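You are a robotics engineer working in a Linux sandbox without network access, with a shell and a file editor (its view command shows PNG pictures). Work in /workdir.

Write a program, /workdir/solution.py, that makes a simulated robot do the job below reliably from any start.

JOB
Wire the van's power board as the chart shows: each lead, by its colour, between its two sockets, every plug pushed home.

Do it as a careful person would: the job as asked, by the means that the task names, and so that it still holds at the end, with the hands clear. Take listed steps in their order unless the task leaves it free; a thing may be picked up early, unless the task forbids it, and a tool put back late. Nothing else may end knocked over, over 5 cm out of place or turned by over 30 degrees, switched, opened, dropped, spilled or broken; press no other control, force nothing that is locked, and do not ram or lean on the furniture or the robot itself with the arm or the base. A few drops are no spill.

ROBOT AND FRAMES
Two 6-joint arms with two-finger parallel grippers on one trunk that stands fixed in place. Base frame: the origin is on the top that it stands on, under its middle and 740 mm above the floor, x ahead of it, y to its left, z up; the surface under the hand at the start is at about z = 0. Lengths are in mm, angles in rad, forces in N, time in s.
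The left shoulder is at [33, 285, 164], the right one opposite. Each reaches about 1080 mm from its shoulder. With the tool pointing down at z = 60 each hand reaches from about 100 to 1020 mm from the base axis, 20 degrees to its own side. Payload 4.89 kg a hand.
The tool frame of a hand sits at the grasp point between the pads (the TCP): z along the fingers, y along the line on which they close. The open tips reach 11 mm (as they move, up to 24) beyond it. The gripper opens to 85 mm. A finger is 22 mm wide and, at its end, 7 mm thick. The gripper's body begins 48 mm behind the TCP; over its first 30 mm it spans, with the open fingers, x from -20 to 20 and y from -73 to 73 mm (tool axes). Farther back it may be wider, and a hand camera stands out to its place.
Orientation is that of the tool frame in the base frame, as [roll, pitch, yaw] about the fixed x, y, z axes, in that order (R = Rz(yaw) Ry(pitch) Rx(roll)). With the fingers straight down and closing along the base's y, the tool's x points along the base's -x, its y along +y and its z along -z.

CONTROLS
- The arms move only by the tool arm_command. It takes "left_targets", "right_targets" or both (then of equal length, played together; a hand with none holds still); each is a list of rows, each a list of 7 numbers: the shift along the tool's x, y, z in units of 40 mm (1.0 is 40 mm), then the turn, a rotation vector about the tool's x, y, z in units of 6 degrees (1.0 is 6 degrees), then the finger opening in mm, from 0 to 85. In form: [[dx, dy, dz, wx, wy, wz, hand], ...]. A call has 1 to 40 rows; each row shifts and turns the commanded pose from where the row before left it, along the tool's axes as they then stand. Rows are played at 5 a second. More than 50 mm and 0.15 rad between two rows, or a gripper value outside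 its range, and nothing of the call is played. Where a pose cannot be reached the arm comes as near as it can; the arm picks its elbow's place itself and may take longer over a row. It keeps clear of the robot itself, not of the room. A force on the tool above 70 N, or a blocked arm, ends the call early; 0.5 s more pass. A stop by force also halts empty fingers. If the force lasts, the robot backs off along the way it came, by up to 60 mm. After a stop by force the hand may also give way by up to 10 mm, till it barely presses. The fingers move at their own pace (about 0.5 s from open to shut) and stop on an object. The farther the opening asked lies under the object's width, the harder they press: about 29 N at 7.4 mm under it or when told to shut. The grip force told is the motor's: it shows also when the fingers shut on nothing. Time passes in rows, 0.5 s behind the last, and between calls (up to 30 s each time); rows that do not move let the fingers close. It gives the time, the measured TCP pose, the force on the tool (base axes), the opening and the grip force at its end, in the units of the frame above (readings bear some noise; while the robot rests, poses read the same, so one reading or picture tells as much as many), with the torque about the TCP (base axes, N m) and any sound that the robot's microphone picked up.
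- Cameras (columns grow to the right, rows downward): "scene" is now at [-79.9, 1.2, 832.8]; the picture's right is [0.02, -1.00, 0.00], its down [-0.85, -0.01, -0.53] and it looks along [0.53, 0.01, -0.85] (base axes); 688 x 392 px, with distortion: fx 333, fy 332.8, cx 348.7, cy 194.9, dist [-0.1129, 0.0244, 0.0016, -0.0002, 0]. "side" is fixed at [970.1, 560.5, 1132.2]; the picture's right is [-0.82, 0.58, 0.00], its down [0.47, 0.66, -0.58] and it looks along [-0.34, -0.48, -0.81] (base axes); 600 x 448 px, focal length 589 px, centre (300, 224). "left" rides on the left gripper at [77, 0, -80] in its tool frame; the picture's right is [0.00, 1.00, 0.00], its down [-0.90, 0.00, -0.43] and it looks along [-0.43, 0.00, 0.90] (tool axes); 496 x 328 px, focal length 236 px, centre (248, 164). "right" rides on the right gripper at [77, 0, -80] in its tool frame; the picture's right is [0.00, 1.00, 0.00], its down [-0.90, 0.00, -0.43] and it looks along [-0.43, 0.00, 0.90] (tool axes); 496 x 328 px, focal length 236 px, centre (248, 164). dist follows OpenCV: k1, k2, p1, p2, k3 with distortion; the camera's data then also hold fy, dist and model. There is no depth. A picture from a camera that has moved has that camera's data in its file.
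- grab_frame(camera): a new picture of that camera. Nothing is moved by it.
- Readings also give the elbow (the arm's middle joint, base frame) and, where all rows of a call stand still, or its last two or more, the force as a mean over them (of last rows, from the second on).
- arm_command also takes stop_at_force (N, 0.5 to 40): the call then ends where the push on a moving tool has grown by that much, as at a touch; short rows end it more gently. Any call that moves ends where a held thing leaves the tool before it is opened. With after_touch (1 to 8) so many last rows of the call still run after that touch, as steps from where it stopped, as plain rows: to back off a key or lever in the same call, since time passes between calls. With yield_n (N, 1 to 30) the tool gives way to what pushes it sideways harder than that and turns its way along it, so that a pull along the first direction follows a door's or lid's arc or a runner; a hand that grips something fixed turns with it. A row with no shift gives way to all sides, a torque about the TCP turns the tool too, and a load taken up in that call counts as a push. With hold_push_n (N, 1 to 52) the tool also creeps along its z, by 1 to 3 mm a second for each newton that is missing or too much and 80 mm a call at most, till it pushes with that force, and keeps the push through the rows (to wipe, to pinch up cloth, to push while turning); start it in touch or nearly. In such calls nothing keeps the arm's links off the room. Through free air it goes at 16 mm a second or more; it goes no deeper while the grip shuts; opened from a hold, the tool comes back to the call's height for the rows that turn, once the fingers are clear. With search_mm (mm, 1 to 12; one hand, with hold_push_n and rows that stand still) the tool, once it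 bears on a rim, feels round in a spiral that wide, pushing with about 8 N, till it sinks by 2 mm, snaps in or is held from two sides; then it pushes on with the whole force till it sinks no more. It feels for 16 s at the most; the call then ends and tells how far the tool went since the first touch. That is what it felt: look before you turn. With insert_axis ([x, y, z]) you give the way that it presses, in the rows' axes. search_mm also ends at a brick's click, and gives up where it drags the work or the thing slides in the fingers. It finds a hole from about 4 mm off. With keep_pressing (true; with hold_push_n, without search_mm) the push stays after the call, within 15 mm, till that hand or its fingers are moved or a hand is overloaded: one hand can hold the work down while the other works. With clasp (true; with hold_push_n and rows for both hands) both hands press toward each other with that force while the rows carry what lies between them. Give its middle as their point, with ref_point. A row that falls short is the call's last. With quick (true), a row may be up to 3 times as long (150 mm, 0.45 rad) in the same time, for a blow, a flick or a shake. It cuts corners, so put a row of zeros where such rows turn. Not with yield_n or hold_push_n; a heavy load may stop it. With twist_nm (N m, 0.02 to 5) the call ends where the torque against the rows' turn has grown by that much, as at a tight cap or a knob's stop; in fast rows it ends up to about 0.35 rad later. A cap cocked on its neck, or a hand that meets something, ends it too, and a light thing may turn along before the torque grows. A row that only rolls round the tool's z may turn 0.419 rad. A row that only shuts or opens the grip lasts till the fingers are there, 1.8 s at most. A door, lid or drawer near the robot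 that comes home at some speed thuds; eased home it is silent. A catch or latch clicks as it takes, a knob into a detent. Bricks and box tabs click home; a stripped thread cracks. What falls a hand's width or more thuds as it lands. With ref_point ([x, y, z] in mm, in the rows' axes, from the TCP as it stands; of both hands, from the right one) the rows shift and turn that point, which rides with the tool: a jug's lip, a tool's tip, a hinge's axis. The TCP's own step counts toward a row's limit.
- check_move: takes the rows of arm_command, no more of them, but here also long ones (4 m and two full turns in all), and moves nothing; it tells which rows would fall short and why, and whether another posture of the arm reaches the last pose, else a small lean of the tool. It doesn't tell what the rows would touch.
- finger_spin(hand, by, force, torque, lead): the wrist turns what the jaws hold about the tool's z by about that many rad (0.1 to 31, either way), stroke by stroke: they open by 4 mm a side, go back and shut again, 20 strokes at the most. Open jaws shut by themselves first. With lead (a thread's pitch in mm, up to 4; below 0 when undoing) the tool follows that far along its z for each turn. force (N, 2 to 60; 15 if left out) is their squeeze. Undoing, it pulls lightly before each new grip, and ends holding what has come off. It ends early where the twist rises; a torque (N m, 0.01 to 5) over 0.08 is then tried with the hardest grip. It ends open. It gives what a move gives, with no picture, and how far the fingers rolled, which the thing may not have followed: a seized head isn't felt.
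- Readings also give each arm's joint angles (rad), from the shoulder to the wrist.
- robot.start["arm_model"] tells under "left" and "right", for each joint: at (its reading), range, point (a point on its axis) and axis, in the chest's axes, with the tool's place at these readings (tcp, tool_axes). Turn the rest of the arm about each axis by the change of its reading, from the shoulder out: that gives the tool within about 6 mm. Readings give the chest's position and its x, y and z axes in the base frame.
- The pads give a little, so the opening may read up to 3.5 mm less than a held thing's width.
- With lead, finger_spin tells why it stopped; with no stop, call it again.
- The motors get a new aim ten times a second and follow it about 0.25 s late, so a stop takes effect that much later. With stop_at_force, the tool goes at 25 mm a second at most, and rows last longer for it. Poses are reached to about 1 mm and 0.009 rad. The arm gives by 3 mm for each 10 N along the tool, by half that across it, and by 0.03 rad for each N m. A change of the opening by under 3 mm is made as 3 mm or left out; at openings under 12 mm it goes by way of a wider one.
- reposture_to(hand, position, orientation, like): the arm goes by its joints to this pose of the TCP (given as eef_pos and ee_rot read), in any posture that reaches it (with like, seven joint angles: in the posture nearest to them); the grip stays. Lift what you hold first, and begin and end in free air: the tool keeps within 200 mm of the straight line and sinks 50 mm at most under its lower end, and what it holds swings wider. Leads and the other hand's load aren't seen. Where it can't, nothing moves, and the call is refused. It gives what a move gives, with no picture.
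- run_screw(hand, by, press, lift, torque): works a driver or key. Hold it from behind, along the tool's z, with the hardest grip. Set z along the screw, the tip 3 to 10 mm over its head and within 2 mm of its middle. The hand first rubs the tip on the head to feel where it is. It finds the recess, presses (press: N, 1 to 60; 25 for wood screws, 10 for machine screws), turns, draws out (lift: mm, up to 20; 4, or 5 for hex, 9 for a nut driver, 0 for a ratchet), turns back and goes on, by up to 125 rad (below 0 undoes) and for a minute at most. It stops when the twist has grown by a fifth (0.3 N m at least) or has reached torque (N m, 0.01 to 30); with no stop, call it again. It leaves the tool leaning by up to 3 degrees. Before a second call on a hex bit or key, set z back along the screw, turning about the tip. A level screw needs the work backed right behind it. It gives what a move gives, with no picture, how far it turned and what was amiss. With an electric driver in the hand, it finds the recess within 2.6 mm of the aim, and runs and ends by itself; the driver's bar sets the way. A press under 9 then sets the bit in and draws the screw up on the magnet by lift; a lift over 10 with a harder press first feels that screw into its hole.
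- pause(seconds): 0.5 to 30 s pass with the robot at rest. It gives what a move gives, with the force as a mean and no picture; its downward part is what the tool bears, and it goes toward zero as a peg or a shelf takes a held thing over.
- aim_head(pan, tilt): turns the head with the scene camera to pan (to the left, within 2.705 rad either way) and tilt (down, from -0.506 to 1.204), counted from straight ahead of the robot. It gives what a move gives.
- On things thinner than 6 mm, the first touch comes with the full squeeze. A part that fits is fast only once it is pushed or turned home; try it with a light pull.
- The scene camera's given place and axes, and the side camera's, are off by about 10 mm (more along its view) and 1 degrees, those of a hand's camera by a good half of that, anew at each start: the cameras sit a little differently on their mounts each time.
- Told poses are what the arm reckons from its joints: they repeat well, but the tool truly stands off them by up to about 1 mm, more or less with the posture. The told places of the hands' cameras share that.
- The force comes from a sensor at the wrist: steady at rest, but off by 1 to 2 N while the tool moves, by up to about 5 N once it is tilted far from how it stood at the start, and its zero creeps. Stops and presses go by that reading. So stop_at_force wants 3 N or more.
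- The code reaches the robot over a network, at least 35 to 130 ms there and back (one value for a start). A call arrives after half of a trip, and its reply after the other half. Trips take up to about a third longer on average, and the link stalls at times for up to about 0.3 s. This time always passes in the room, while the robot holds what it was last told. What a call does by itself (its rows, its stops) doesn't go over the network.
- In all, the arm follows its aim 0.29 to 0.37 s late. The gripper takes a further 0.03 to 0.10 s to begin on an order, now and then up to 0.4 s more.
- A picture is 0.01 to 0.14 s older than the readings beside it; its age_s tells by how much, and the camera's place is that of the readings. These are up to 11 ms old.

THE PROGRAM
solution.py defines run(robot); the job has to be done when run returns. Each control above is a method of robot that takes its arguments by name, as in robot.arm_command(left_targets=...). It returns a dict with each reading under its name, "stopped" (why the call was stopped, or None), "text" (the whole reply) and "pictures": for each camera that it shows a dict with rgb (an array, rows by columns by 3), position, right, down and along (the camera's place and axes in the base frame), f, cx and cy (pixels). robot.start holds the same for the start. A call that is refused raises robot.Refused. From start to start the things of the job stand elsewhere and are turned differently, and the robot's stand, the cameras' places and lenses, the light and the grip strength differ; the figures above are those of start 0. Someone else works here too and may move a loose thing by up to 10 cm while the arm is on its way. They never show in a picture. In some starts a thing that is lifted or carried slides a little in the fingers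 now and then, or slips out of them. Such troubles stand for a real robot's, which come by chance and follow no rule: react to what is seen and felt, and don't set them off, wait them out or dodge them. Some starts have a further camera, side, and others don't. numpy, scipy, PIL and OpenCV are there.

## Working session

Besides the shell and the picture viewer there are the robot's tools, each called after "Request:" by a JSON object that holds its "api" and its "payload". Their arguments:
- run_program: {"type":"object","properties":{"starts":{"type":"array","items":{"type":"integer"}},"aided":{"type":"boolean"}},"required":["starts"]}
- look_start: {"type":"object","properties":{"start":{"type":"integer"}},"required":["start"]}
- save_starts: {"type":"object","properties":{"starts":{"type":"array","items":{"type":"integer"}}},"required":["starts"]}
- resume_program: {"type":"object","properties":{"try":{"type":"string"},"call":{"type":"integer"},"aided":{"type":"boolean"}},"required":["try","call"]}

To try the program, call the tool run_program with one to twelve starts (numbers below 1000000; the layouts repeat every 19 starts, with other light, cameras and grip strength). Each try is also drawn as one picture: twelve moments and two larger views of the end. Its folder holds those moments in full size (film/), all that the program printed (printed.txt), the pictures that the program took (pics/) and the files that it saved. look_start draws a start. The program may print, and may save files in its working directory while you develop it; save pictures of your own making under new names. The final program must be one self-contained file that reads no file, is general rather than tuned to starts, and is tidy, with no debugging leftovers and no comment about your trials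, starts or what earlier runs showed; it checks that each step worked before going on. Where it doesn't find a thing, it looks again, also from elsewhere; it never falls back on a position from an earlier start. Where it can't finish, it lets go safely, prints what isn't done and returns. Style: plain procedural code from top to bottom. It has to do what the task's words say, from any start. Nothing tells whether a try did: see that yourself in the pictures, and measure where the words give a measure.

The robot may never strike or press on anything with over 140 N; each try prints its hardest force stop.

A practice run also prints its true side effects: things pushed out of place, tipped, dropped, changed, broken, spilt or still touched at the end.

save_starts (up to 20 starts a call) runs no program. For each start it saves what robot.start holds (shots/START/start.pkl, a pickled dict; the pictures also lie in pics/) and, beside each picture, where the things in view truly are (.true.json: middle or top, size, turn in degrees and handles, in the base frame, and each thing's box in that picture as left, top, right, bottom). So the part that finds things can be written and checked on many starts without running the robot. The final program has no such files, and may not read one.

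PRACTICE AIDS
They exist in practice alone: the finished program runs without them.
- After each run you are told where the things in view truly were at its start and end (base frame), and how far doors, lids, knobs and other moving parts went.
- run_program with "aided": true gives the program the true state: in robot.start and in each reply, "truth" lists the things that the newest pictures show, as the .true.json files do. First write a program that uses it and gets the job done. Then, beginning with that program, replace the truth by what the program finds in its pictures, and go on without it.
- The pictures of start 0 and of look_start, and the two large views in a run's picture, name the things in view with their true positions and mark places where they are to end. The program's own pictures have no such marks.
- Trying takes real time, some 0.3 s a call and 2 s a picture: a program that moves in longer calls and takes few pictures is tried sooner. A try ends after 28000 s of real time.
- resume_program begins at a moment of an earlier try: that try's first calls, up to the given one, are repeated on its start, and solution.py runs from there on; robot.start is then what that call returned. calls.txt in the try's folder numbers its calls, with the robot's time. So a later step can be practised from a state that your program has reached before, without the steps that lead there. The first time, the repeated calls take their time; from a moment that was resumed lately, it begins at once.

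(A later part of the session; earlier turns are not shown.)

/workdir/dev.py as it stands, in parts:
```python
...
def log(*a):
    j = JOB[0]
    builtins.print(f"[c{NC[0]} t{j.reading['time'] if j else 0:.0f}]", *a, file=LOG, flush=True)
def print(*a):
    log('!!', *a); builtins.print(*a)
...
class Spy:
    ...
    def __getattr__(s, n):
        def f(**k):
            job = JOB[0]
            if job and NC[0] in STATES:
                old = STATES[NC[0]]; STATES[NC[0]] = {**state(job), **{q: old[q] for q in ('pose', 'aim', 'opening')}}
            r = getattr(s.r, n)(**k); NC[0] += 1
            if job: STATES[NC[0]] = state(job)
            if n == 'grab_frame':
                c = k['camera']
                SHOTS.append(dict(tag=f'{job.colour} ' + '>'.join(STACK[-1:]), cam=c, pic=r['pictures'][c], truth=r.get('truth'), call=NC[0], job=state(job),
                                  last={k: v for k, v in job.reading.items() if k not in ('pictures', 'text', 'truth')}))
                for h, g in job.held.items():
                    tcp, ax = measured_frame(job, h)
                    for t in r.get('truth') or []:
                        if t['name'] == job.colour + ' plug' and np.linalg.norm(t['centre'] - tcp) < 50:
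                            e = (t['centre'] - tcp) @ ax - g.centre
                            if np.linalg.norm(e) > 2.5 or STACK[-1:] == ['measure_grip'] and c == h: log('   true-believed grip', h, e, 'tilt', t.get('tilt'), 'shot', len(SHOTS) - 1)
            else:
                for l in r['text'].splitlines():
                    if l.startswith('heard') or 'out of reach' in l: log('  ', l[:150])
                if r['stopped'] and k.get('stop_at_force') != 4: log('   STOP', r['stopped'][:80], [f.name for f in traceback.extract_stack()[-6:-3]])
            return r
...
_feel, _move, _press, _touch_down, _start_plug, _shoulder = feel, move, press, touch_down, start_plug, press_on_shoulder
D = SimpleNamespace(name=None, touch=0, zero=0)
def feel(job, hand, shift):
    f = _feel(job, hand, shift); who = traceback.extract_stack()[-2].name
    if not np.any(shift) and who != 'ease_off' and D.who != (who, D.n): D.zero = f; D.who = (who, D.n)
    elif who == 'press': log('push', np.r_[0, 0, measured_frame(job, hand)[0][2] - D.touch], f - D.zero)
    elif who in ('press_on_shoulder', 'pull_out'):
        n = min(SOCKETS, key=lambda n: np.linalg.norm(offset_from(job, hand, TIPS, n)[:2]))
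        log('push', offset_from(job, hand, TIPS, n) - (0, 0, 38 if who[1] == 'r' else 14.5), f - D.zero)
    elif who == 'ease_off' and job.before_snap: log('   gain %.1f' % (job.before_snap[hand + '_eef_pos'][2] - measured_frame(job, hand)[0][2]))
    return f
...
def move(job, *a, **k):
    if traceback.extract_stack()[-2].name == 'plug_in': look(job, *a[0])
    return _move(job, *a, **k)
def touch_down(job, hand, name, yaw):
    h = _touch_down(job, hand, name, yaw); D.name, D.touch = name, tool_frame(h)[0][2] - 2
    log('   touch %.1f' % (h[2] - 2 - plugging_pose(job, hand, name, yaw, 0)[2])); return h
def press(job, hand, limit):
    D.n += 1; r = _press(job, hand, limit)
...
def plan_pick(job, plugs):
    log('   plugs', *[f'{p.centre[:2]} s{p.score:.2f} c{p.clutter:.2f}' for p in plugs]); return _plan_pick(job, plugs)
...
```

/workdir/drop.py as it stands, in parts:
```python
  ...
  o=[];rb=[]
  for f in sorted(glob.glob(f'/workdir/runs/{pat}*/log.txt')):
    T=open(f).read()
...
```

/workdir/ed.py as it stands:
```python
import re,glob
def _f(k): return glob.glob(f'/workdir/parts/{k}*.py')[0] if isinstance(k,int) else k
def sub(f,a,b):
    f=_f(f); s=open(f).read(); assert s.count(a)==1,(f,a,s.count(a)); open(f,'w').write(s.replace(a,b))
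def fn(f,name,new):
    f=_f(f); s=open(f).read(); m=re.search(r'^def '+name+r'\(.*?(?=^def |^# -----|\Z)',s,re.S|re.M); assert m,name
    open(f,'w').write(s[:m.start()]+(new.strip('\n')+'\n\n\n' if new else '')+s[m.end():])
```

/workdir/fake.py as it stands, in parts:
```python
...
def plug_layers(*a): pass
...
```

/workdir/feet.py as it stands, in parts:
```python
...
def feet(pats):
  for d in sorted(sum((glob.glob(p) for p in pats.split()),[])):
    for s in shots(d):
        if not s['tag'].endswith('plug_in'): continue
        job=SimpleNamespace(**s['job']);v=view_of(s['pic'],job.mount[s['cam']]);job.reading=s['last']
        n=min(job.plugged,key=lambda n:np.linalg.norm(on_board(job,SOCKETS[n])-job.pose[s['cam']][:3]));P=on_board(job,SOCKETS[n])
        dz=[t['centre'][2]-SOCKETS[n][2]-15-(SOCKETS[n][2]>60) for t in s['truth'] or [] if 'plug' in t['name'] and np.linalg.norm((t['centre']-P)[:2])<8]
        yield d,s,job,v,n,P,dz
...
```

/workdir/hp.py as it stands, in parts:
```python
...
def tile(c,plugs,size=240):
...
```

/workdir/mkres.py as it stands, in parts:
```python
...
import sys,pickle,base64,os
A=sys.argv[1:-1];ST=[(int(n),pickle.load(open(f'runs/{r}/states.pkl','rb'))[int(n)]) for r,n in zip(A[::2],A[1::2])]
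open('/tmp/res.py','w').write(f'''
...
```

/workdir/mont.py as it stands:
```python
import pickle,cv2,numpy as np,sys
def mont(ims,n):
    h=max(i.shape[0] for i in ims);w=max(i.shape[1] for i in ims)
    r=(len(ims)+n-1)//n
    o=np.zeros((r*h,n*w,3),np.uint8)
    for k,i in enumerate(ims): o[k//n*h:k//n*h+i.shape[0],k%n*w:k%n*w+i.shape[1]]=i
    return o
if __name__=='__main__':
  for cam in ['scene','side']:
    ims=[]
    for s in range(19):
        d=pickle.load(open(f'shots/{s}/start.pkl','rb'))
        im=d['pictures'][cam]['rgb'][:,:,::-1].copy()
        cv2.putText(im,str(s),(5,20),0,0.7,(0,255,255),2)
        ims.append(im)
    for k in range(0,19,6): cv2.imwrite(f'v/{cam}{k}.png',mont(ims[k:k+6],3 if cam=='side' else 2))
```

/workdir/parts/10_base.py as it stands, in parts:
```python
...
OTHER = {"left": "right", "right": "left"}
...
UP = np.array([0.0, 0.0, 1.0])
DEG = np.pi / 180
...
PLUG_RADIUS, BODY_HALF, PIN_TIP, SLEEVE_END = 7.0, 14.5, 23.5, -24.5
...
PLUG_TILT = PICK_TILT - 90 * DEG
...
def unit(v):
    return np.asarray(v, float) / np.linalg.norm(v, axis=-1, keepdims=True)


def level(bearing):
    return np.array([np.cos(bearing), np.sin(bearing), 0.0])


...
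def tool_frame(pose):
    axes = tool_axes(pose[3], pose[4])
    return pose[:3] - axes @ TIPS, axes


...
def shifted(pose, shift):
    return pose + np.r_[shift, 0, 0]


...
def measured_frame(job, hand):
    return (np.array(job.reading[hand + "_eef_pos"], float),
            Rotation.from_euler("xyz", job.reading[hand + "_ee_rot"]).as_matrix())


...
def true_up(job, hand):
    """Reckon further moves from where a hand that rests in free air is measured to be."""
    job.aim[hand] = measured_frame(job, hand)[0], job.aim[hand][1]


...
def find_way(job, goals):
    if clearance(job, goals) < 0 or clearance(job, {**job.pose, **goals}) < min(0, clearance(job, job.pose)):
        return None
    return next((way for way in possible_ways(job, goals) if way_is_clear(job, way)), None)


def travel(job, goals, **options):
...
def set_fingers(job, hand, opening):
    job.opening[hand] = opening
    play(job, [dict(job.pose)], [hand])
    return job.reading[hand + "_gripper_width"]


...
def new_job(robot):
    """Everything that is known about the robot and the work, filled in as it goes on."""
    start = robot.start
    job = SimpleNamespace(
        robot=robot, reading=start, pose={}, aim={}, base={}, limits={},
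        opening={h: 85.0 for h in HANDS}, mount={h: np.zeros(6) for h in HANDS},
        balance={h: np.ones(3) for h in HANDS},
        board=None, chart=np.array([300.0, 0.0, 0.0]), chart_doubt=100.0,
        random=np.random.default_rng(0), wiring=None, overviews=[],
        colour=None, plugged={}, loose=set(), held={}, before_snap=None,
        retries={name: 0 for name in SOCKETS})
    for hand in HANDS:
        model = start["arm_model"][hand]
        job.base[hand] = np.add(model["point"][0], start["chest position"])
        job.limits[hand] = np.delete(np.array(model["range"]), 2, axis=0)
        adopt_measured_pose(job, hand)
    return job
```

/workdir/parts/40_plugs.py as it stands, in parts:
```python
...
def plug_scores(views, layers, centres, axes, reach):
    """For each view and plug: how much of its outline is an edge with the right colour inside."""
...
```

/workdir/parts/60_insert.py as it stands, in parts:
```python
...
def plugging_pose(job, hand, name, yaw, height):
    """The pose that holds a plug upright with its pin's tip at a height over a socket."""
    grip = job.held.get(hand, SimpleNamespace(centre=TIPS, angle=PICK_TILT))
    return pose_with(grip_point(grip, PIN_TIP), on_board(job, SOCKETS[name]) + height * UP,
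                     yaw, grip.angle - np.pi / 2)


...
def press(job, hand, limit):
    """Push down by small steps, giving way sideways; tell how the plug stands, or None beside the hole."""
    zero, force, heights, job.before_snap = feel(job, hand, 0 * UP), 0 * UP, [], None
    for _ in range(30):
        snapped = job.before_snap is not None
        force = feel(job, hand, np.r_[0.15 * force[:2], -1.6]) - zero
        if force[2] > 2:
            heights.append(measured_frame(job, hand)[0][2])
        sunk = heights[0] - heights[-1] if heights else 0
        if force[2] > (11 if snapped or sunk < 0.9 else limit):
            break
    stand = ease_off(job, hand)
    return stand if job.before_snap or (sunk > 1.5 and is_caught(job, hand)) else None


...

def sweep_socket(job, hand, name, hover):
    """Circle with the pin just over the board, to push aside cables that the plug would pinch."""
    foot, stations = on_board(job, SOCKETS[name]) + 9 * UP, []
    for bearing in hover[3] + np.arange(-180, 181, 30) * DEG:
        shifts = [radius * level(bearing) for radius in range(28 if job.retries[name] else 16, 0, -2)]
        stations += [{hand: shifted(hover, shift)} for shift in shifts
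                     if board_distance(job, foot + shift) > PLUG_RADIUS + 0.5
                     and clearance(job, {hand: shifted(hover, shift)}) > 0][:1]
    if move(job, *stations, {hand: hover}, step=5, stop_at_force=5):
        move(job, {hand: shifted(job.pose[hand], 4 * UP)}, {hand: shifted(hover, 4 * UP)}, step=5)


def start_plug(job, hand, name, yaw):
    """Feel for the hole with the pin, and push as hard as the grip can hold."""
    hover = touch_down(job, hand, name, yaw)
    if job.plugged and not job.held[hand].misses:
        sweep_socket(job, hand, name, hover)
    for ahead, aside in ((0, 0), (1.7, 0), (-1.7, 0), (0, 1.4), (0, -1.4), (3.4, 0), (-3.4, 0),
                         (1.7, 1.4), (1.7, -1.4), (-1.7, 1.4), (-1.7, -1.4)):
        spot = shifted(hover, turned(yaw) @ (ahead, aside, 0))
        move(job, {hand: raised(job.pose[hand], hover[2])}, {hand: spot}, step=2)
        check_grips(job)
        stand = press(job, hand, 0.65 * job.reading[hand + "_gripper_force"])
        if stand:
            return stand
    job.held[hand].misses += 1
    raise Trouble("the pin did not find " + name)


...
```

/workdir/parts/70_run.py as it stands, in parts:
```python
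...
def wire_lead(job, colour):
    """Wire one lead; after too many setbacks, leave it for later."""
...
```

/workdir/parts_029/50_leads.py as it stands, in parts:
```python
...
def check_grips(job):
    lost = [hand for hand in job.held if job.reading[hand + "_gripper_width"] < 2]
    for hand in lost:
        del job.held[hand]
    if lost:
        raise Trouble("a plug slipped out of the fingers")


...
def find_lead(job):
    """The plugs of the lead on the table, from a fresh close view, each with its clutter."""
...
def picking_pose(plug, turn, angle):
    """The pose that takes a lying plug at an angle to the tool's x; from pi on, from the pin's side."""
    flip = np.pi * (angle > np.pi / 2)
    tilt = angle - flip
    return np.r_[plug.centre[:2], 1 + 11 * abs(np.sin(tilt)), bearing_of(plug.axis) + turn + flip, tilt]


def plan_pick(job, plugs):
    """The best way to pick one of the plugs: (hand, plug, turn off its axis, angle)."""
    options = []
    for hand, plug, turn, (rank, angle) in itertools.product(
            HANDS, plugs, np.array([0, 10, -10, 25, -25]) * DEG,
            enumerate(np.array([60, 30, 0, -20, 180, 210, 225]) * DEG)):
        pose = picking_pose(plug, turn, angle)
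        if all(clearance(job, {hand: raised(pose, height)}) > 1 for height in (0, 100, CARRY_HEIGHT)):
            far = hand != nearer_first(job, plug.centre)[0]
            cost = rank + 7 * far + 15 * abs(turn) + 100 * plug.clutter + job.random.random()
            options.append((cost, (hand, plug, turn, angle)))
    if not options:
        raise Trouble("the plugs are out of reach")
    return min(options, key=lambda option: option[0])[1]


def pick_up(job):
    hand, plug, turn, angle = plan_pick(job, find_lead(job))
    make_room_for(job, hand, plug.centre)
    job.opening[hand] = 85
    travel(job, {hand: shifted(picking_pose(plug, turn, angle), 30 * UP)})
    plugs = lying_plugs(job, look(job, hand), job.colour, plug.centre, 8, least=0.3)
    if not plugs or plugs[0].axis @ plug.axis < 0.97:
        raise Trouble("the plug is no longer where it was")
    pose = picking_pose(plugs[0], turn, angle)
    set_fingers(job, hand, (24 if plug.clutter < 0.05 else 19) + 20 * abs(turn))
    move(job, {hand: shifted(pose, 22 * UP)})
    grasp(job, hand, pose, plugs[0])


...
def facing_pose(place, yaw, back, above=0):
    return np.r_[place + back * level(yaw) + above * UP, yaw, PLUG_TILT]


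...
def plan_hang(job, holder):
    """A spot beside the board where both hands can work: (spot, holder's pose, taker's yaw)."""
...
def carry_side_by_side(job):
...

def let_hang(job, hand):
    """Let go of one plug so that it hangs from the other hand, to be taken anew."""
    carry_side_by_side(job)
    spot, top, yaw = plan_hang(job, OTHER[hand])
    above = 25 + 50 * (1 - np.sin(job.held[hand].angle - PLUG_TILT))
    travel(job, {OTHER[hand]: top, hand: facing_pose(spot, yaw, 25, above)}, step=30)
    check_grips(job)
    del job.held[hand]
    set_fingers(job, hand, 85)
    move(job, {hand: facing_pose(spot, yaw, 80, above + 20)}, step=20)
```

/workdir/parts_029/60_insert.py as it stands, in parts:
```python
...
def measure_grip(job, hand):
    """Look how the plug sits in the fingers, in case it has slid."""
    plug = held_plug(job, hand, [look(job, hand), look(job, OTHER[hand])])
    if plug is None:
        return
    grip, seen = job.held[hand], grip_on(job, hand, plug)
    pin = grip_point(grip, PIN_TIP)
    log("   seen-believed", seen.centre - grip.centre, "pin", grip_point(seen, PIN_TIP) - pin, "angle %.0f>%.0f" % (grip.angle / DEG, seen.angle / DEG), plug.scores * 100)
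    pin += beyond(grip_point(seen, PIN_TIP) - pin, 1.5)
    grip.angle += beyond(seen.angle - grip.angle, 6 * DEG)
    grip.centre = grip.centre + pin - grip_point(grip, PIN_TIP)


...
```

View /workdir/v/b.png

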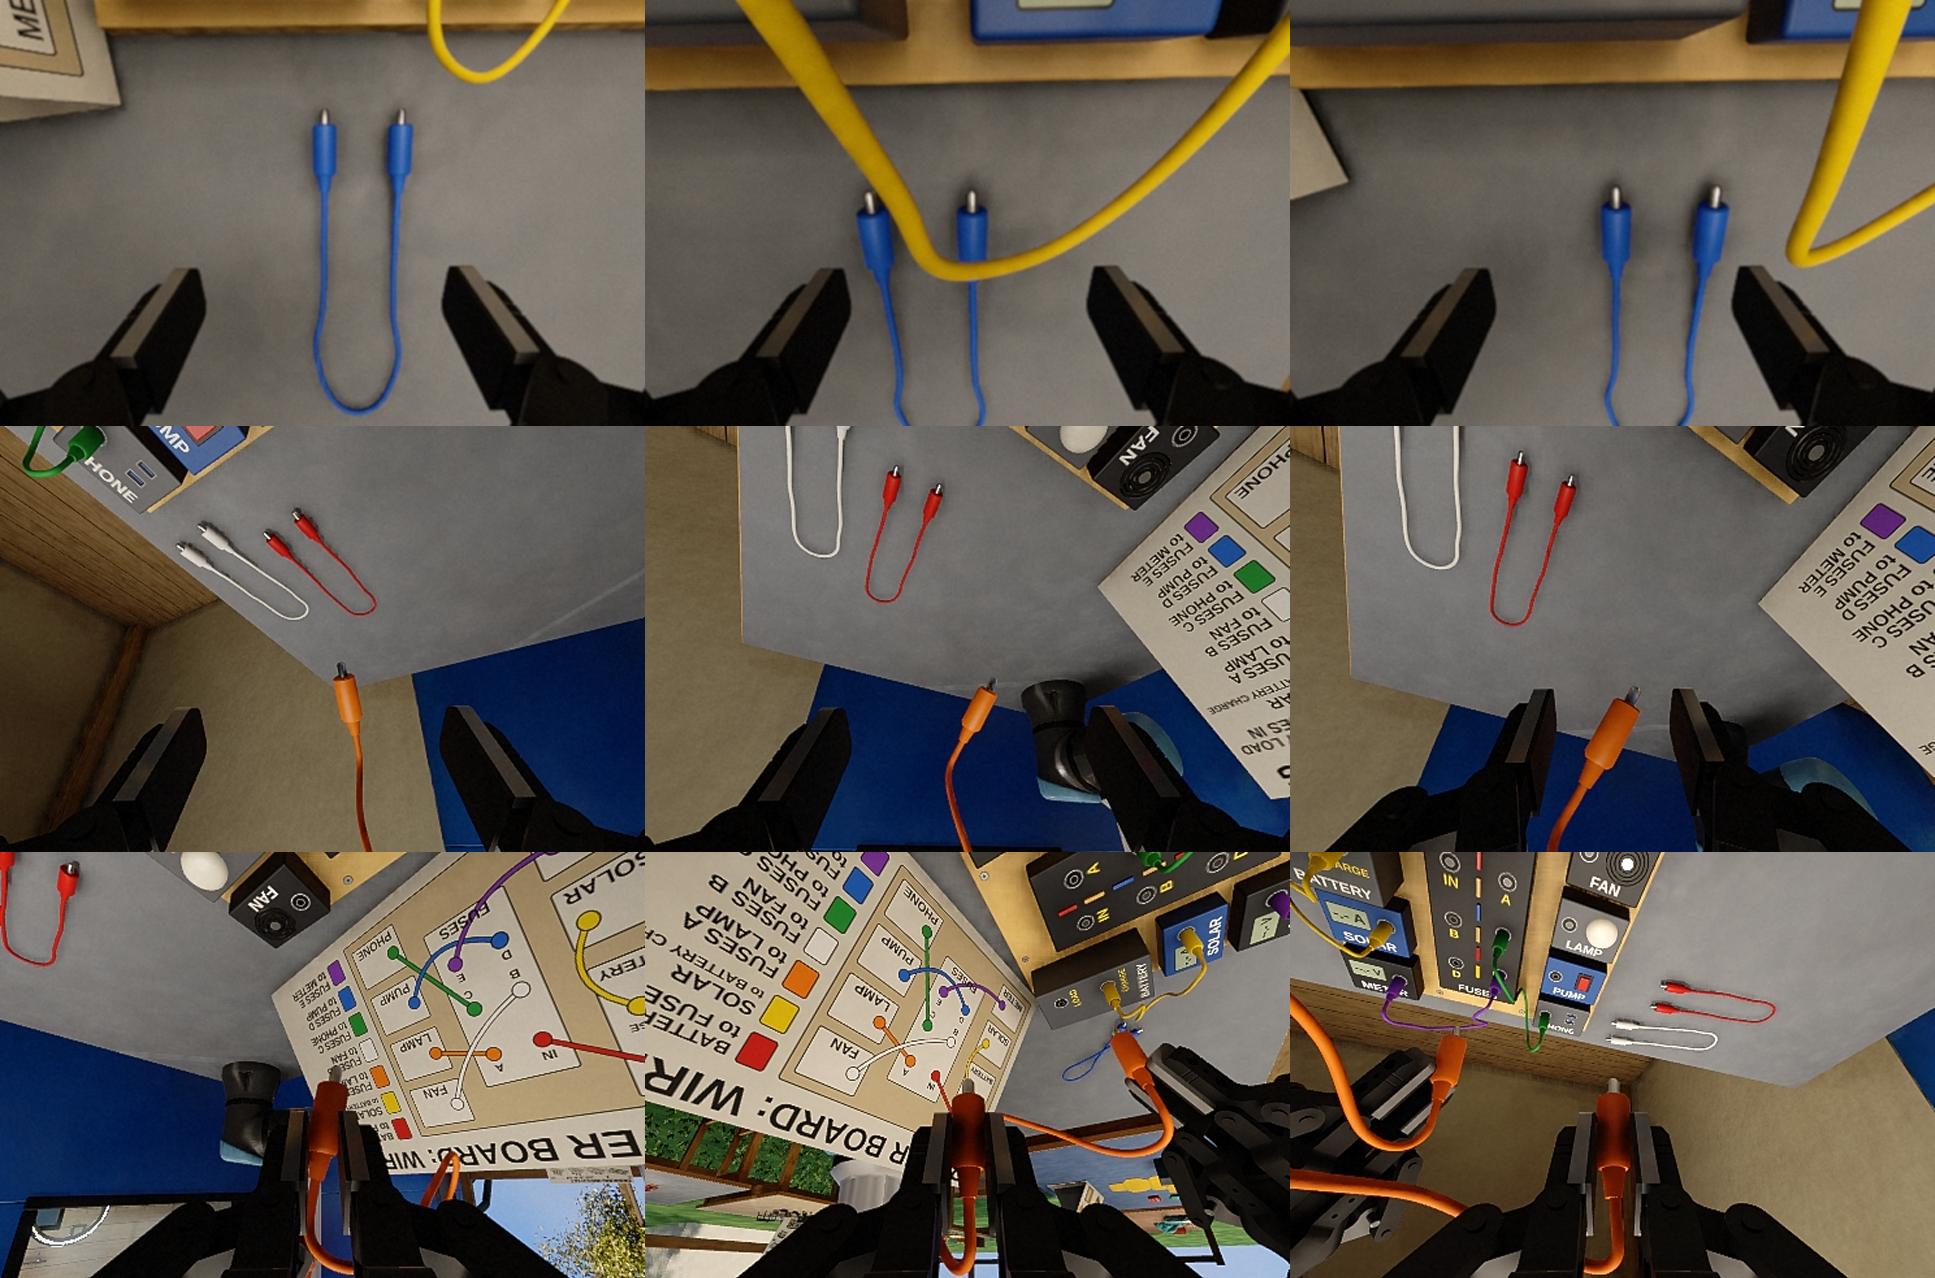

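```bash
cd /workdir
python - <<'E'
exec(open('load.py').read())
import re
for d in sorted(glob.glob('runs/034*')+glob.glob('runs/029*')):
    T=open(d+'/log.txt').read();ST=pickle.load(open(d+'/states.pkl','rb'))
    for m in re.finditer(r'\[c(\d+) t\d+\] let_hang (\w+) (\w+)',T):
        g=ST[int(m[1])]['held'][m[3]]; rest=T[m.end():]
        h=re.search(r'hangs (.*)',rest)[1]; gr=re.search(r'grasp .* at \[.*?\] (\[.*?\])',rest)[1]
        tb=re.search(r'true-believed grip '+m[3]+r' (.*) shot',rest)
        print(d[7:],m[2],m[3][0],'angle %.0f'%(g.angle/DEG),re.sub(r'\s+',' ',h),gr,tb[1] if tb and m[2] not in('blue','purple') else '')
E
cat hptest.py
```

```text
9_start101 green r angle 30 [-22.4 6.3 11.8] [16.2 19.7] [74.4 78.5] [270. -51.] [-0.9 -0.5  3.5] tilt 1
9_start101 red l angle 30 [23. -7.7 4.4] [-20.9 -19.7] [65. 50.2] [ 90. -51.] [0.7 0.2 2.8] tilt 2
9_start108 green r angle -20 [-29.6 16. 0.9] [3. 7.1] [80.9 79.3] [270. -36.] [ 0.3  1.9 -1. ] tilt 3
9_start108 yellow l angle 30 [ 6.1 -18. 6.7] [-25. -1.8] [69.8 68.9] [110. -21.] [-0.9 -0.2  4. ] tilt 3
9_start108 orange r angle 210 [-15.1 6.5 18.4] [-12.2 -34.8] [72.2 79. ] [300. -21.] [-0.4  0.8  6.4] tilt 3
9_start108 orange r angle 41 [-15.9 15.7 15. ] [-17.3 -27. ] [76.4 80. ] [300. -21.] [-0.4  0.8  6.4] tilt 3
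9_start108 blue r angle 0 [28.2 11.9 5.2] [-10.6 11.7] [80.2 74.4] [270. -42.] 
9_start12 green r angle 30 [-24.6 7.6 5.7] [16.4 20.4] [66.4 68.2] [240. -57.] [ 0.   0.3 -0.5] tilt 2
9_start126 green r angle 30 [25.6 5.8 8.2] [-18.2 18. ] [77.8 75.5] [270. -48.] [ 0.1 -0.2  3.2] tilt 1
9_start13 green r angle -20 [30.9 19. 0.8] [-3.4 6.4] [79.4 79.4] [270. -36.] [ 0.8 -0.2 -0. ] tilt 6
9_start13 yellow l angle 30 [22.7 -5.4 9.5] [-18. -15.6] [69.7 74.1] [ 75. -51.] [-0.8 -0.1  1.2] tilt 2
9_start13 orange r angle 225 [-24.5 17.8 16.7] [-17.1 -29. ] [73.3 81.3] [300. -21.] [ 0.6 -0.   3.5] tilt 2
9_start13 blue r angle -20 [-31.5 17.4 11.9] [-0. 3.1] [78.2 73. ] [270. -33.] 
9_start130 green r angle -0 [-29.1 18.5 7.5] [ 1.8 15. ] [78.3 77.5] [270. -45.] [-0.1 -0.4 -0.6] tilt 3
9_start130 yellow l angle -0 [ 27.1 -12.1 3.4] [-10.4 -11. ] [68.8 73. ] [ 90. -42.] [-0.6  0.3 -0.1] tilt 2
9_start130 orange r angle -0 [ 23.7 33.7 -13.7] [-14.1 1.4] [57.7 76.7] [270. -30.] [  9.9  -0.1 -16.6] tilt 3
9_start130 blue r angle -0 [23.1 9.8 6.6] [-15.5 1.3] [77.7 71.7] [270. -30.] 
9_start131 green r angle -0 [-32.9 22.2 4.8] [ 1.2 14. ] [75. 74.4] [270. -45.] [ 0.8  0.3 -1. ] tilt 4
9_start131 orange r angle -20 [23.1 10.1 3. ] [-5.9 0.9] [74.2 76.4] [270. -30.] [ 0.1  0.3 -1.3] tilt 4
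9_start131 blue r angle 0 [-28.6 19.7 9.4] [ 0.8 13.6] [74.5 64.3] [270. -45.] 
9_start142 yellow l angle -0 [ 28. -10.8 5.6] [-10.9 -9.7] [77.1 76.3] [ 90. -39.] [0.5 0.5 1.1] tilt 1
9_start18 orange r angle 30 [24.3 4.1 8.1] [-18. 20.4] [76.1 74.2] [270. -51.] [-0.6  0.6  4.7] tilt 2
4_start200 green r angle -0 [21.2 11. 5.8] [-15.2 -2.6] [77. 73.3] [270. -27.] [ 1.8 -0.1  0.9] tilt 3
4_start200 orange r angle 0 [20.2 12.2 4.1] [-15.3 -2.6] [73.4 72.8] [270. -27.] [ 1.7 -0.2  0.1] tilt 4
4_start200 blue r angle -0 [-28. 24.7 6.3] [-13.1 -22.7] [71. 37.5] [270. -45.] 
4_start202 green r angle 30 [-22.5 7.7 9.1] [17.2 18.8] [75.2 77.5] [255. -54.] [ 0.3  0.6 -2.2] tilt 3
4_start203 green r angle -20 [27.2 9.8 -0. ] [-2.8 3.9] [79.3 79.9] [270. -33.] [ 0.   0.3 -1.2] tilt 2
4_start203 yellow l angle 31 [ 4.8 -19.1 11.4] [-24.8 -6.6] [78.3 77.2] [110. -27.] [1.5 0.3 4.5] tilt 2
4_start203 orange r angle 210 [-17.2 6.7 22.4] [ -8.6 -37.3] [70.7 81.5] [270. -21.] [-0.8  1.1  8.1] tilt 11
4_start203 orange r angle 30 [-16. 10.3 20.7] [-13.8 -30.7] [72.6 82.2] [300. -21.] [-0.8  1.1  8.1] tilt 11
4_start203 orange r angle 46 [-16.9 10.4 19.7] [-15.2 -30.4] [73.6 82.7] [300. -21.] [-0.8  1.1  8.1] tilt 11
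4_start203 blue r angle -20 [-32.2 17.8 10.8] [-0.8 2.1] [78.2 74.2] [270. -33.] 
4_start206 green r angle -0 [-27.1 15.1 8. ] [ 2.3 15. ] [72.8 75.9] [270. -45.] [ 1.1  0.1 -0.3] tilt 3
4_start206 yellow l angle -0 [-30.4 -14.9 6.4] [11.7 -5.1] [74.9 74.2] [ 90. -36.] [-0.2 -0.1  0.4] tilt 1
4_start206 orange r angle -0 [25.2 11.8 6.6] [-14.8 2.7] [73.8 76.6] [270. -33.] [0.2 0.  3.1] tilt 2
4_start206 blue r angle -0 [-29. 15.3 8.6] [ 3.2 13.7] [73.9 70.1] [270. -45.] 
4_start207 green r angle -0 [-31.9 21.5 6.9] [ 2.8 14.6] [69.2 69. ] [270. -45.] [ 0.6 -0.2 -1. ] tilt 3
4_start207 orange r angle -20 [23.8 11.2 4.3] [-5.4 -1.7] [70.2 72.9] [270. -27.] [-0.6 -0.3 -1.3] tilt 3
4_start207 blue r angle 0 [18.7 9.1 8.1] [-14.8 -0.7] [72.4 66.8] [270. -30.] 
4_start208 orange r angle 30 [-21.7 15.1 7.6] [20.6 17.5] [72.5 79. ] [255. -54.] [0.6 0.1 1.9] tilt 2
4_start210 green r angle -0 [-31.7 15.3 4.4] [11.7 7.6] [72.2 77.4] [270. -39.] [-0.4  0.  -1.4] tilt 2
4_start211 green r angle -0 [27.8 13. 1.9] [-11. 10.] [81.5 80.1] [270. -39.] [ 0.5 -0.1  0.6] tilt 3
exec(open('hp.py').read())
C=cases(sys.argv[1]);E=[];o=[]
for c in C:
    p=held_plug(c.job,c.h,c.views);g=c.job.held[c.h]
    if p is None: o.append(c.name+' none');continue
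    s=grip_on(c.job,c.h,p);ch=grip_point(s,PIN_TIP)-grip_point(g,PIN_TIP)
    tc=(c.truth['centre']-c.tcp)@c.ax if c.truth else None
    if c.truth: E.append(np.r_[(s.centre-tc)[[0,2]],abs(s.angle-g.angle)/DEG-c.truth.get('tilt',0)])
    if np.linalg.norm(ch)>4 or abs(s.angle-g.angle)>9*DEG: o.append(f"{c.name} {c.job.colour[:2]} c{(s.centre-g.centre)[[0,2]].round(1)} a{(s.angle-g.angle)/DEG:.0f} s{p.score:.2f}"+(f" T{(tc-g.centre)[[0,2]].round(1)} {c.truth.get('tilt')}" if c.truth else ''))
E=np.array(E);print(len(E),E.mean(0),E.std(0),np.abs(E).max(0));print(' | '.join(o))
```

```bash
cd /workdir && python - <<'E' 2>/dev/null
exec(open('feet.py').read())
for d,s,job,v,n,P,dz in feet('runs/03[0-3]*'):
    if n=='A': print(d,s['call'],n,dz)
E
python lg.py runs/033_start3 0 9999 | cut -c1-230 | head -60; cat mkres.py; ls parts_025; sed -n '/def sits_flush/,/^def plug_in/p' parts_029/60_insert.py
```

```text
runs/031_start3 423 A [3.0]
runs/032_start3 422 A [3.0]
runs/033_start3 404 A [3.0]
runs/033_start3 475 A [2.0]
runs/033_start3 538 A [1.0]
runs/033_start3 601 A [1.0]
c380 plug_in orange right A shot 0
c384 touch 0.2
    push -1.0/0 1.1/1 2.2/3 3.2/4 3.8/6 4.8/8 5.1/9 6.3/12 6.9/12 8.0/14 8.0/18 8.1/19 lat 0.0,0.0 Flat -0.9,0.3
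c402 in [-0.3 0. -5.9] w 13.4
c402 depth 6.2 held up
c405 !! the plug is held up at A
c406 unplug orange A shot 1
c406 pull_out orange right A shot 1
c411 grasp right width 13.4 26.6 at [430.2 78.5 57.7] [240. -30.] err [-0.1 -0.5 0.2] [-0.1 0.1 0.1]
    push -0.1/-6 -5.9/-0 -7.4/-1 -10.3/-1 -12.3/-1 -15.4/-1 -17.2/-1 -20.3/-1 -23.0/-1 -24.8/-1 lat 0.9,2.5 Flat -0.5,0.1
c423 plug_in orange right A shot 1
c425 true-believed grip right [-1.4 0.3 -2. ] tilt 1 shot 1
c426 true-believed grip left [0.1 0.4 1. ] tilt 1 shot 2
c426 seen-believed [-2.2 0. -2. ] pin [ 1.1 0. -4.4] angle 60>50 [66.4 42.8]
c430 touch -1.0
    push -0.1/0 0.6/1 0.7/5 0.8/9 0.8/11 lat 0.0,0.0 Flat -1.8,-1.7
c440 out [-0. -0.7 -2. ] w 13.4
    push -0.5/0 0.5/1 1.8/3 2.7/4 3.6/6 4.1/9 4.5/12 4.8/14 5.7/16 5.7/18 lat 0.0,0.0 Flat -0.1,1.7
c456 in [-1.2 -1.8 -6.6] w 13.1
c456 depth 5.6 part way in
c457 press_on_shoulder orange right A shot 3
    push 1.4/0 3.8/0 6.1/1 6.5/6 6.7/11 7.8/13 9.4/16 9.5/19 snap 9.6/27 9.6/27 9.6/26 lat -0.0,0.2 Flat -0.6,0.0
c472 gain -0.3
c474 S held up
c476 !! orange lead: the plug is held up at A
c477 unplug orange A shot 4
c477 pull_out orange right A shot 4
c482 grasp right width 13.4 26.2 at [431. 77.8 57.7] [220. -30.] err [-0.5 -0.4 -0.1] [-0.4 -0.3 0.1]
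    push -0.7/-5 -1.6/-12 pop -7.9/-0 -9.6/-0 -12.6/-1 -15.2/-1 -17.6/-1 -20.2/-1 -22.8/-1 -24.8/-1 lat 2.9,0.4 Flat 0.5,-0.4
c494 plug_in orange right A shot 4
c496 true-believed grip right [ 1.3 0.3 -1.6] tilt 4 shot 4
c497 true-believed grip left [0.6 0.2 0.7] tilt 1 shot 5
c497 seen-believed [ 0.5 0. -1.9] pin [ 0.2 0. -1.7] angle 60>61 [64.8 43.1]
c501 touch -1.2
    push 0.0/0 0.7/1 2.1/2 3.0/5 3.9/6 4.6/8 5.4/10 6.0/11 7.2/12 7.6/14 7.7/17 7.7/22 lat 0.0,0.0 Flat -2.6,-2.6
c521 in [ 0.6 0.4 -8.6] w 13.4
c521 depth 7.4 part way in
c522 press_on_shoulder orange right A shot 6
    push 1.5/0 4.6/1 6.7/1 7.6/4 7.9/9 8.5/14 snap 9.5/16 9.5/20 9.5/23 lat 0.1,0.3 Flat -1.9,-1.4
c535 gain 0.8
c537 S held up
c539 !! orange lead: the plug is held up at A
c540 unplug orange A shot 7
c540 pull_out orange right A shot 7
c545 grasp right width 13.4 26.8 at [431. 77.8 57.7] [220. -30.] err [0.9 0.8 0.5] [-0.2 0.3 0.7]
    push -1.2/-5 -1.9/-11 pop -8.6/0 -10.2/-1 -12.6/-1 -14.8/-1 -17.7/-1 -20.0/-1 -22.9/-1 -25.0/-1 lat 2.0,2.0 Flat -0.2,0.5
c557 plug_in orange right A shot 7
c559 true-believed grip right [ 1.2 0.1 -1.1] tilt 4 shot 7
c560 true-believed grip left [ 0.1 -0.4 0.6] tilt 1 shot 8
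c560 seen-believed [ 0.4 0. -1.8] pin [ 0.1 0. -1.7] angle 60>61 [64.8 46.6]
c564 touch -1.0
    push 0.2/1 0.6/1 2.0/3 3.0/4 3.5/6 4.4/8 4.9/11 5.6/12 6.3/14 6.8/16 7.4/18 lat 0.0,0.0 Flat -0.2,-0.1
c583 in [ 0.2 0.2 -8.3] w 13.1
c583 depth 7.4 part way in
c584 press_on_shoulder orange right A shot 9
    push 1.7/0 3.9/1 6.5/1 8.0/3 8.2/10 8.6/14 8.7/18 snap 10.4/21 10.4/22 10.6/24 lat -0.5,-0.7 Flat -1.2,-1.0
c598 gain 1.4
c600 S home
c603 plug_in orange left LAMP shot 10
c605 true-believed grip left [ 0.4 -0.2 1.1] tilt 1 shot 10
# usage: mkres.py RUN CALL [RUN CALL ...] expfile  -> solution.py that restores the job and calls exp(job)
import sys,pickle,base64,os
A=sys.argv[1:-1];ST=[(int(n),pickle.load(open(f'runs/{r}/states.pkl','rb'))[int(n)]) for r,n in zip(A[::2],A[1::2])]
open('/tmp/res.py','w').write(f'''
import base64
def _run(robot):
    job=new_job(robot); ST=pickle.loads(base64.b64decode({base64.b64encode(pickle.dumps(ST))!r}))
    n,st=min(ST,key=lambda s:sum(np.linalg.norm(s[1]['pose'][h][:3]-job.pose[h][:3]) for h in HANDS))
    vars(job).update(st); NC[0]=n
    exp(job)
'''+open(sys.argv[-1]).read())
os.system('./build.sh /tmp/res.py')
10_base.py
20_board.py
30_chart.py
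40_plugs.py
50_leads.py
60_insert.py
70_run.py
```

```bash
cd /workdir && cat > ht.py <<'E'
exec(open('feet.py').read())
R=[]
for d,s,job,v,n,P,dz in feet(sys.argv[1]):
    v.rgb=np.float32(v.rgb*job.balance[s['cam']])
    L=plug_layers([v],job.colour)
    hs=np.arange(-4,8,.25); side=level(job.pose[s['cam']][3]+np.pi/2)
    C=np.array([P+(BODY_HALF+h)*UP+a*side for h in hs for a in np.arange(-2.5,2.6,.5)])
    sc=np.max([plug_scores([v],L,C,np.tile(unit(t*side-UP),(len(C),1)),1.3)[0] for t in(-.06,0,.06)],axis=0).reshape(len(hs),-1).max(1)
    sc=ndimage.gaussian_filter1d(sc,2)
    R.append((d[7:],n,hs[sc.argmax()],sc.max(),dz))
for d in sorted({r[0] for r in R}): print(d,*[f"{r[2]:.1f}"+('?' if r[3]<.35 else '')+(f'[{r[4][0]:.0f}]' if r[4] and r[4][0]>=2 else '') for r in R if r[0]==d])
E
python ht.py 'runs/03[1-4]*' 2>/dev/null
```

```text
1_start3 2.0[3] 0.0
2_start3 1.2[3] -0.8
3_start3 2.5[3] -0.2[2] -0.2 -0.5 -0.5
4_start200 0.0 -0.2 -0.5 1.5[3] -0.5 1.0 -0.8 0.2 -0.5 0.2 0.5 0.2 0.2 0.0
4_start201 0.5 0.5 -0.8 -0.5 -0.8 -0.5 -0.8 -0.2 -0.5 0.2 0.0 0.0 0.5 -0.2
4_start202 0.2 -0.5 -0.8 -0.5 0.0 -0.2 -0.8 -0.2 -0.8 -0.2 0.0 0.5 0.8 -0.5
4_start203 0.2 0.2 -0.8? -0.5 0.2 0.8 0.5 0.2 0.2 0.2 0.8 0.2 0.2 0.0
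4_start204 0.5 0.5 -0.2 0.2 0.0 -0.2 -0.5 0.0 0.0 -0.2 -2.0 0.5 0.5 0.0
4_start205 0.8 -0.5 -0.8 0.0? 0.2 0.2 -0.5 0.2 0.2 0.2 0.5 0.5 0.5 -0.2
4_start206 0.2 0.0 0.0 -0.8 -0.2 0.0 0.5 -0.2 0.2 -1.8 0.0 0.2 0.2 0.0
4_start207 0.8 -0.8 -0.8 -0.5 -1.5 -0.2 -0.5 -0.2 0.0 1.0 0.0 0.2 0.0 0.2
4_start208 0.5 0.0 0.0 0.2 0.0 1.2 0.0 0.2 0.0 0.5 0.2 0.5 0.8 0.2
4_start209 0.5 0.0 -0.5 -0.5 -0.8 0.5 0.0 0.2 0.5 0.0 0.5 0.0 0.0 0.8
4_start210 0.5 0.0 0.0 -1.0 0.0 -0.2 0.0 0.0 0.2 0.2 -2.0 -2.0 0.8 0.2
4_start211 0.2 0.0 -1.0 -0.8 0.0 0.8 -0.2 0.2 0.5 0.2 0.5 0.5 0.2 2.2
```

```bash
cd /workdir && cp -r parts parts_034 && python - <<'E'
exec(open('ed.py').read())
fn(60,'ease_off','''
def ease_off(job, hand, load):
    """Take the load off a plug and tell how it stands.

    It snaps home with a jerk, the longer the greater the load, whereas a cable
    under it is springy and holds it up.
    """
    pressed = measured_frame(job, hand)[0]
    feel(job, hand, 0.9 * (pressed - job.aim[hand][0]))
    height = measured_frame(job, hand)[0][2]
    if job.before_snap:
        jerk = job.before_snap[hand + "_eef_pos"][2] - height
        return "home" if jerk > max(0.8, load / 22) else "held up"
    return "part way in" if height - pressed[2] < 1 else "held up"
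''')
sub(60,'''    stand = ease_off(job, hand)
    return stand if''','''    stand = ease_off(job, hand, force[2])
    return stand if''')
sub(60,"    stand = ease_off(job, hand)\n","    stand = ease_off(job, hand, force[2])\n")
fn(60,'touch_down','''
def touch(job, hand, pose):
    """Lower the pin till it touches and draw it back by 2 mm; give how far over the pose it touched."""
    high, near, low = ({hand: shifted(pose, height * UP)} for height in (16, 5, -8))
    move(job, high, step=25, eased=True)
    check_grips(job)
    true_up(job, hand)
    if not move(job, near, step=3, stop_at_force=6):
        move(job, low, step=0.6, stop_at_force=4)
    feel(job, hand, 2 * UP)
    true_up(job, hand)
    return job.pose[hand][2] - 2 - pose[2]


def touch_down(job, hand, name, yaw):
    """Feel for the bare board round a socket.

    Give the pose that holds the pin just over the hole, and whether a cable lies there.
    """
    mouth, heights = plugging_pose(job, hand, name, yaw, 0), []
    spots = [shifted(mouth, 7 * level(yaw + swing * DEG)) for swing in (0, 120, 240)]
    for spot in spots:
        heights.append(touch(job, hand, spot))
        if heights[-1] < 1.6:
            break
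    if heights[-1] > min(heights) + 0.7:
        touch(job, hand, spots[np.argmin(heights)])
    return np.r_[mouth[:2], job.pose[hand][2], mouth[3:]], np.ptp(heights) > 2
''')
sub(60,"def sweep_socket(job, hand, name, hover):","def sweep_socket(job, hand, name, hover, reach):")
sub(60,"range(28 if job.retries[name] else 16, 0, -2)","range(reach, 0, -2)")
sub(60,'''    hover = touch_down(job, hand, name, yaw)
    if job.plugged and not job.held[hand].misses:
        sweep_socket(job, hand, name, hover)
''','''    hover, cable_felt = touch_down(job, hand, name, yaw)
    if cable_felt or job.retries[name]:
        sweep_socket(job, hand, name, hover, 28)
    elif job.plugged and not job.held[hand].misses:
        sweep_socket(job, hand, name, hover, 16)
''')
fn(50,'let_hang','''
def let_hang(job, hand):
    """Let go of one plug so that it hangs from the other hand, to be taken anew.

    The cable keeps a bend, so the plug is stood upright first where the wrist can do that.
    """
    carry_side_by_side(job)
    spot, top, yaw = plan_hang(job, OTHER[hand])
    angle = job.held[hand].angle
    above = 25 + 50 * (1 - np.sin(angle - PLUG_TILT))
    aslant = {OTHER[hand]: top, hand: facing_pose(spot, yaw, 25, above)}
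    upright = {OTHER[hand]: top, hand: np.r_[spot + 8 * UP, yaw, angle - np.pi / 2]}
    travel(job, upright if 20 * DEG < angle < 70 * DEG and find_way(job, upright) else aslant, step=30)
    check_grips(job)
    del job.held[hand]
    set_fingers(job, hand, 85)
    move(job, {hand: facing_pose(spot, yaw, 80, above + 20)}, step=20)
''')
sub(50,'''            cost = rank + 7 * far + 15 * abs(turn) + 100 * plug.clutter + job.random.random()
''','''            tries = sum(np.linalg.norm((pose - old) * (1, 1, 1, 0, 100)) < 15 for old in job.picks)
            cost = rank + 7 * far + 15 * abs(turn) + 100 * plug.clutter + 3 * tries
''')
sub(50,'''    hand, plug, turn, angle = plan_pick(job, find_lead(job))
''','''    hand, plug, turn, angle = plan_pick(job, find_lead(job))
    job.picks.append(picking_pose(plug, turn, angle))
''')
sub(50,"    travel(job, {hand: shifted(picking_pose(plug, turn, angle), 30 * UP)})","    travel(job, {hand: shifted(job.picks[-1], 30 * UP)})")
sub(50,'"""The best way to pick one of the plugs: (hand, plug, turn off its axis, angle)."""','"""The best way to pick one of the plugs, untried if may be: (hand, plug, turn off its axis, angle)."""')
sub(10,"random=np.random.default_rng(0), wiring=None, overviews=[],","wiring=None, overviews=[], picks=[],")
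sub('dev.py','''    h = _touch_down(job, hand, name, yaw); D.name, D.touch = name, tool_frame(h)[0][2] - 2
    log('   touch %.1f' % (h[2] - 2 - plugging_pose(job, hand, name, yaw, 0)[2])); return h
''','''    D.hs = []; h, felt = _touch_down(job, hand, name, yaw); D.name, D.touch = name, tool_frame(h)[0][2] - 2
    log('   touch', ','.join('%.1f' % x for x in D.hs), 'CABLE' * bool(felt)); return h, felt
_touch = touch
def touch(job, *a):
    D.hs.append(_touch(job, *a)); return D.hs[-1]
''')
E
cat > exp_w.py <<'E'
def exp(job):
    wire_lead(job, job.colour)
E
python mkres.py 034_start200 161 034_start203 314 exp_w.py; timeout 500 python fake.py 13 16 8 | cut -c1-400
```

```text
13 -150.0 pu:l60[lE60, rMETER20] gr:r-20[rC60, lPHONE60] ye:l30[lSOLAR60, rCHARGE60] or:r225[rA60, lLAMP60] bl:r-20[rD60, lPUMP60] wh:l60[rB60, lFAN60] re:l60[lIN60, rLOAD80] sim 531 231 cpu 12
16 -50.0 pu:l60[lE60, rMETER60] gr:r0[rC60, lPHONE60] ye:l0[lSOLAR60, rCHARGE80] or:r0[rA60, lLAMP60] bl:r0[rD60, lPUMP60] wh:l60[rB60, lFAN60] re:l60[lIN60, rLOAD100] sim 538 232 cpu 11
8 -100.0 pu:l60[lE60, rMETER60] gr:r60[rC60, lPHONE60] ye:l60[lSOLAR60, rCHARGE60] or:r60[rA60, lLAMP60] bl:r60[rD60, lPUMP60] wh:l60[rB60, lFAN60] re:l60[lIN60, rLOAD60] sim 476 194 cpu 9
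```

Request:
{"api": "resume_program", "payload": {"try": "034_start200", "call": 161, "aided": true}}

```text
start 200: the program ran to its end; ended at 792 s after 262 calls; force stops 0; side effects: none; picture: runs/035_start200/film.png
truly, at the start (base frame, mm): red lead middle [524.0, 268.0, 3.0]; red plug middle [554.0, 164.0, 7.0], turned 4.0 degrees; red plug middle [510.0, 160.0, 7.0], turned -175.0 degrees; yellow lead middle [341.0, 299.0, 3.0]; yellow plug middle [347.0, 190.0, 7.0], turned 172.0 degrees; yellow plug middle [304.0, 197.0, 7.0], turned -9.0 degrees; orange lead middle [584.0, -389.0, 3.0]; orange plug middle [605.0, -283.0, 7.0], turned -179.0 degrees; orange plug middle [561.0, -283.0, 7.0], turned -1.0 degrees; white lead middle [627.0, 310.0, 3.0]; white plug middle [659.0, 206.0, 7.0], turned 5.0 degrees; white plug middle [615.0, 202.0, 7.0], turned -173.0 degrees; green lead middle [350.0, -399.0, 3.0]; green plug middle [387.0, -297.0, 7.0], turned -9.0 degrees; green plug middle [343.0, -290.0, 7.0], turned 173.0 degrees; blue lead middle [493.0, -420.0, 3.0]
truly, at the end (base frame, mm): red lead middle [524.0, 268.0, 3.0]; red plug middle [554.0, 164.0, 7.0], turned 4.0 degrees; red plug middle [510.0, 160.0, 7.0], turned -175.0 degrees; yellow lead middle [341.0, 299.0, 3.0]; yellow plug middle [347.0, 190.0, 7.0], turned 172.0 degrees; yellow plug middle [304.0, 197.0, 7.0], turned -9.0 degrees; orange lead middle [584.0, -389.0, 3.0]; orange plug middle [605.0, -283.0, 7.0], turned -179.0 degrees; orange plug middle [561.0, -283.0, 7.0], turned -1.0 degrees; white lead middle [627.0, 310.0, 3.0]; white plug middle [659.0, 206.0, 7.0], turned 5.0 degrees; white plug middle [615.0, 202.0, 7.0], turned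 -173.0 degrees; green lead middle [572.0, 11.0, 65.0]; green plug middle [605.0, 44.0, 55.0], turned 59.0 degrees; green plug middle [489.0, -24.0, 57.0], turned -12.0 degrees; blue lead middle [493.0, -420.0, 3.0]
green lead: the plug is part way in at PHONE
green lead: the plug is part way in at PHONE
green lead: the plug is held up at PHONE
```

Request:
{"api": "resume_program", "payload": {"try": "034_start203", "call": 314, "aided": true}}

```text
start 203: the program ran to its end; ended at 984 s after 261 calls; force stops 0; side effects: none; picture: runs/036_start203/film.png
truly, at the start (base frame, mm): red lead middle [528.0, 228.0, 3.0]; red plug middle [561.0, 125.0, 7.0], turned 6.0 degrees; red plug middle [517.0, 120.0, 7.0], turned -173.0 degrees; yellow lead middle [309.0, 205.0, 3.0]; yellow plug middle [357.0, 108.0, 7.0], turned -165.0 degrees; yellow plug middle [314.0, 97.0, 7.0], turned 14.0 degrees; orange lead middle [559.0, -518.0, 3.0]; orange plug middle [606.0, -421.0, 7.0], turned 165.0 degrees; orange plug middle [564.0, -408.0, 7.0], turned 173.0 degrees; white lead middle [625.0, 187.0, 3.0]; white plug middle [663.0, 85.0, 7.0], turned 8.0 degrees; white plug middle [619.0, 79.0, 7.0], turned -170.0 degrees; green lead middle [438.0, -527.0, 4.0]; green plug middle [430.0, -420.0, 7.0], turned -167.0 degrees; green plug middle [389.0, -428.0, 7.0], turned -165.0 degrees; blue lead middle [492.0, -510.0, 4.0]
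truly, at the end (base frame, mm): red lead middle [528.0, 228.0, 3.0]; red plug middle [561.0, 125.0, 7.0], turned 6.0 degrees; red plug middle [517.0, 120.0, 7.0], turned -173.0 degrees; yellow lead middle [479.0, -293.0, 72.0]; yellow plug middle [433.0, -255.0, 82.0], turned 38.0 degrees; yellow plug middle [525.0, -247.0, 55.0], turned -160.0 degrees; orange lead middle [398.0, -107.0, 75.0]; orange plug middle [453.0, -56.0, 55.0], turned -138.0 degrees; orange plug middle [429.0, -123.0, 57.0], turned 144.0 degrees; white lead middle [625.0, 187.0, 3.0]; white plug middle [663.0, 85.0, 7.0], turned 8.0 degrees; white plug middle [619.0, 79.0, 7.0], turned -170.0 degrees; green lead middle [579.0, -89.0, 65.0]; green plug middle [605.0, -56.0, 55.0], turned 139.0 degrees; green plug middle [489.0, -124.0, 57.0], turned -55.0 degrees; blue lead middle [367.0, -514.0, 4.0]
orange lead: the pin did not find A
orange lead: the pin did not find A
```

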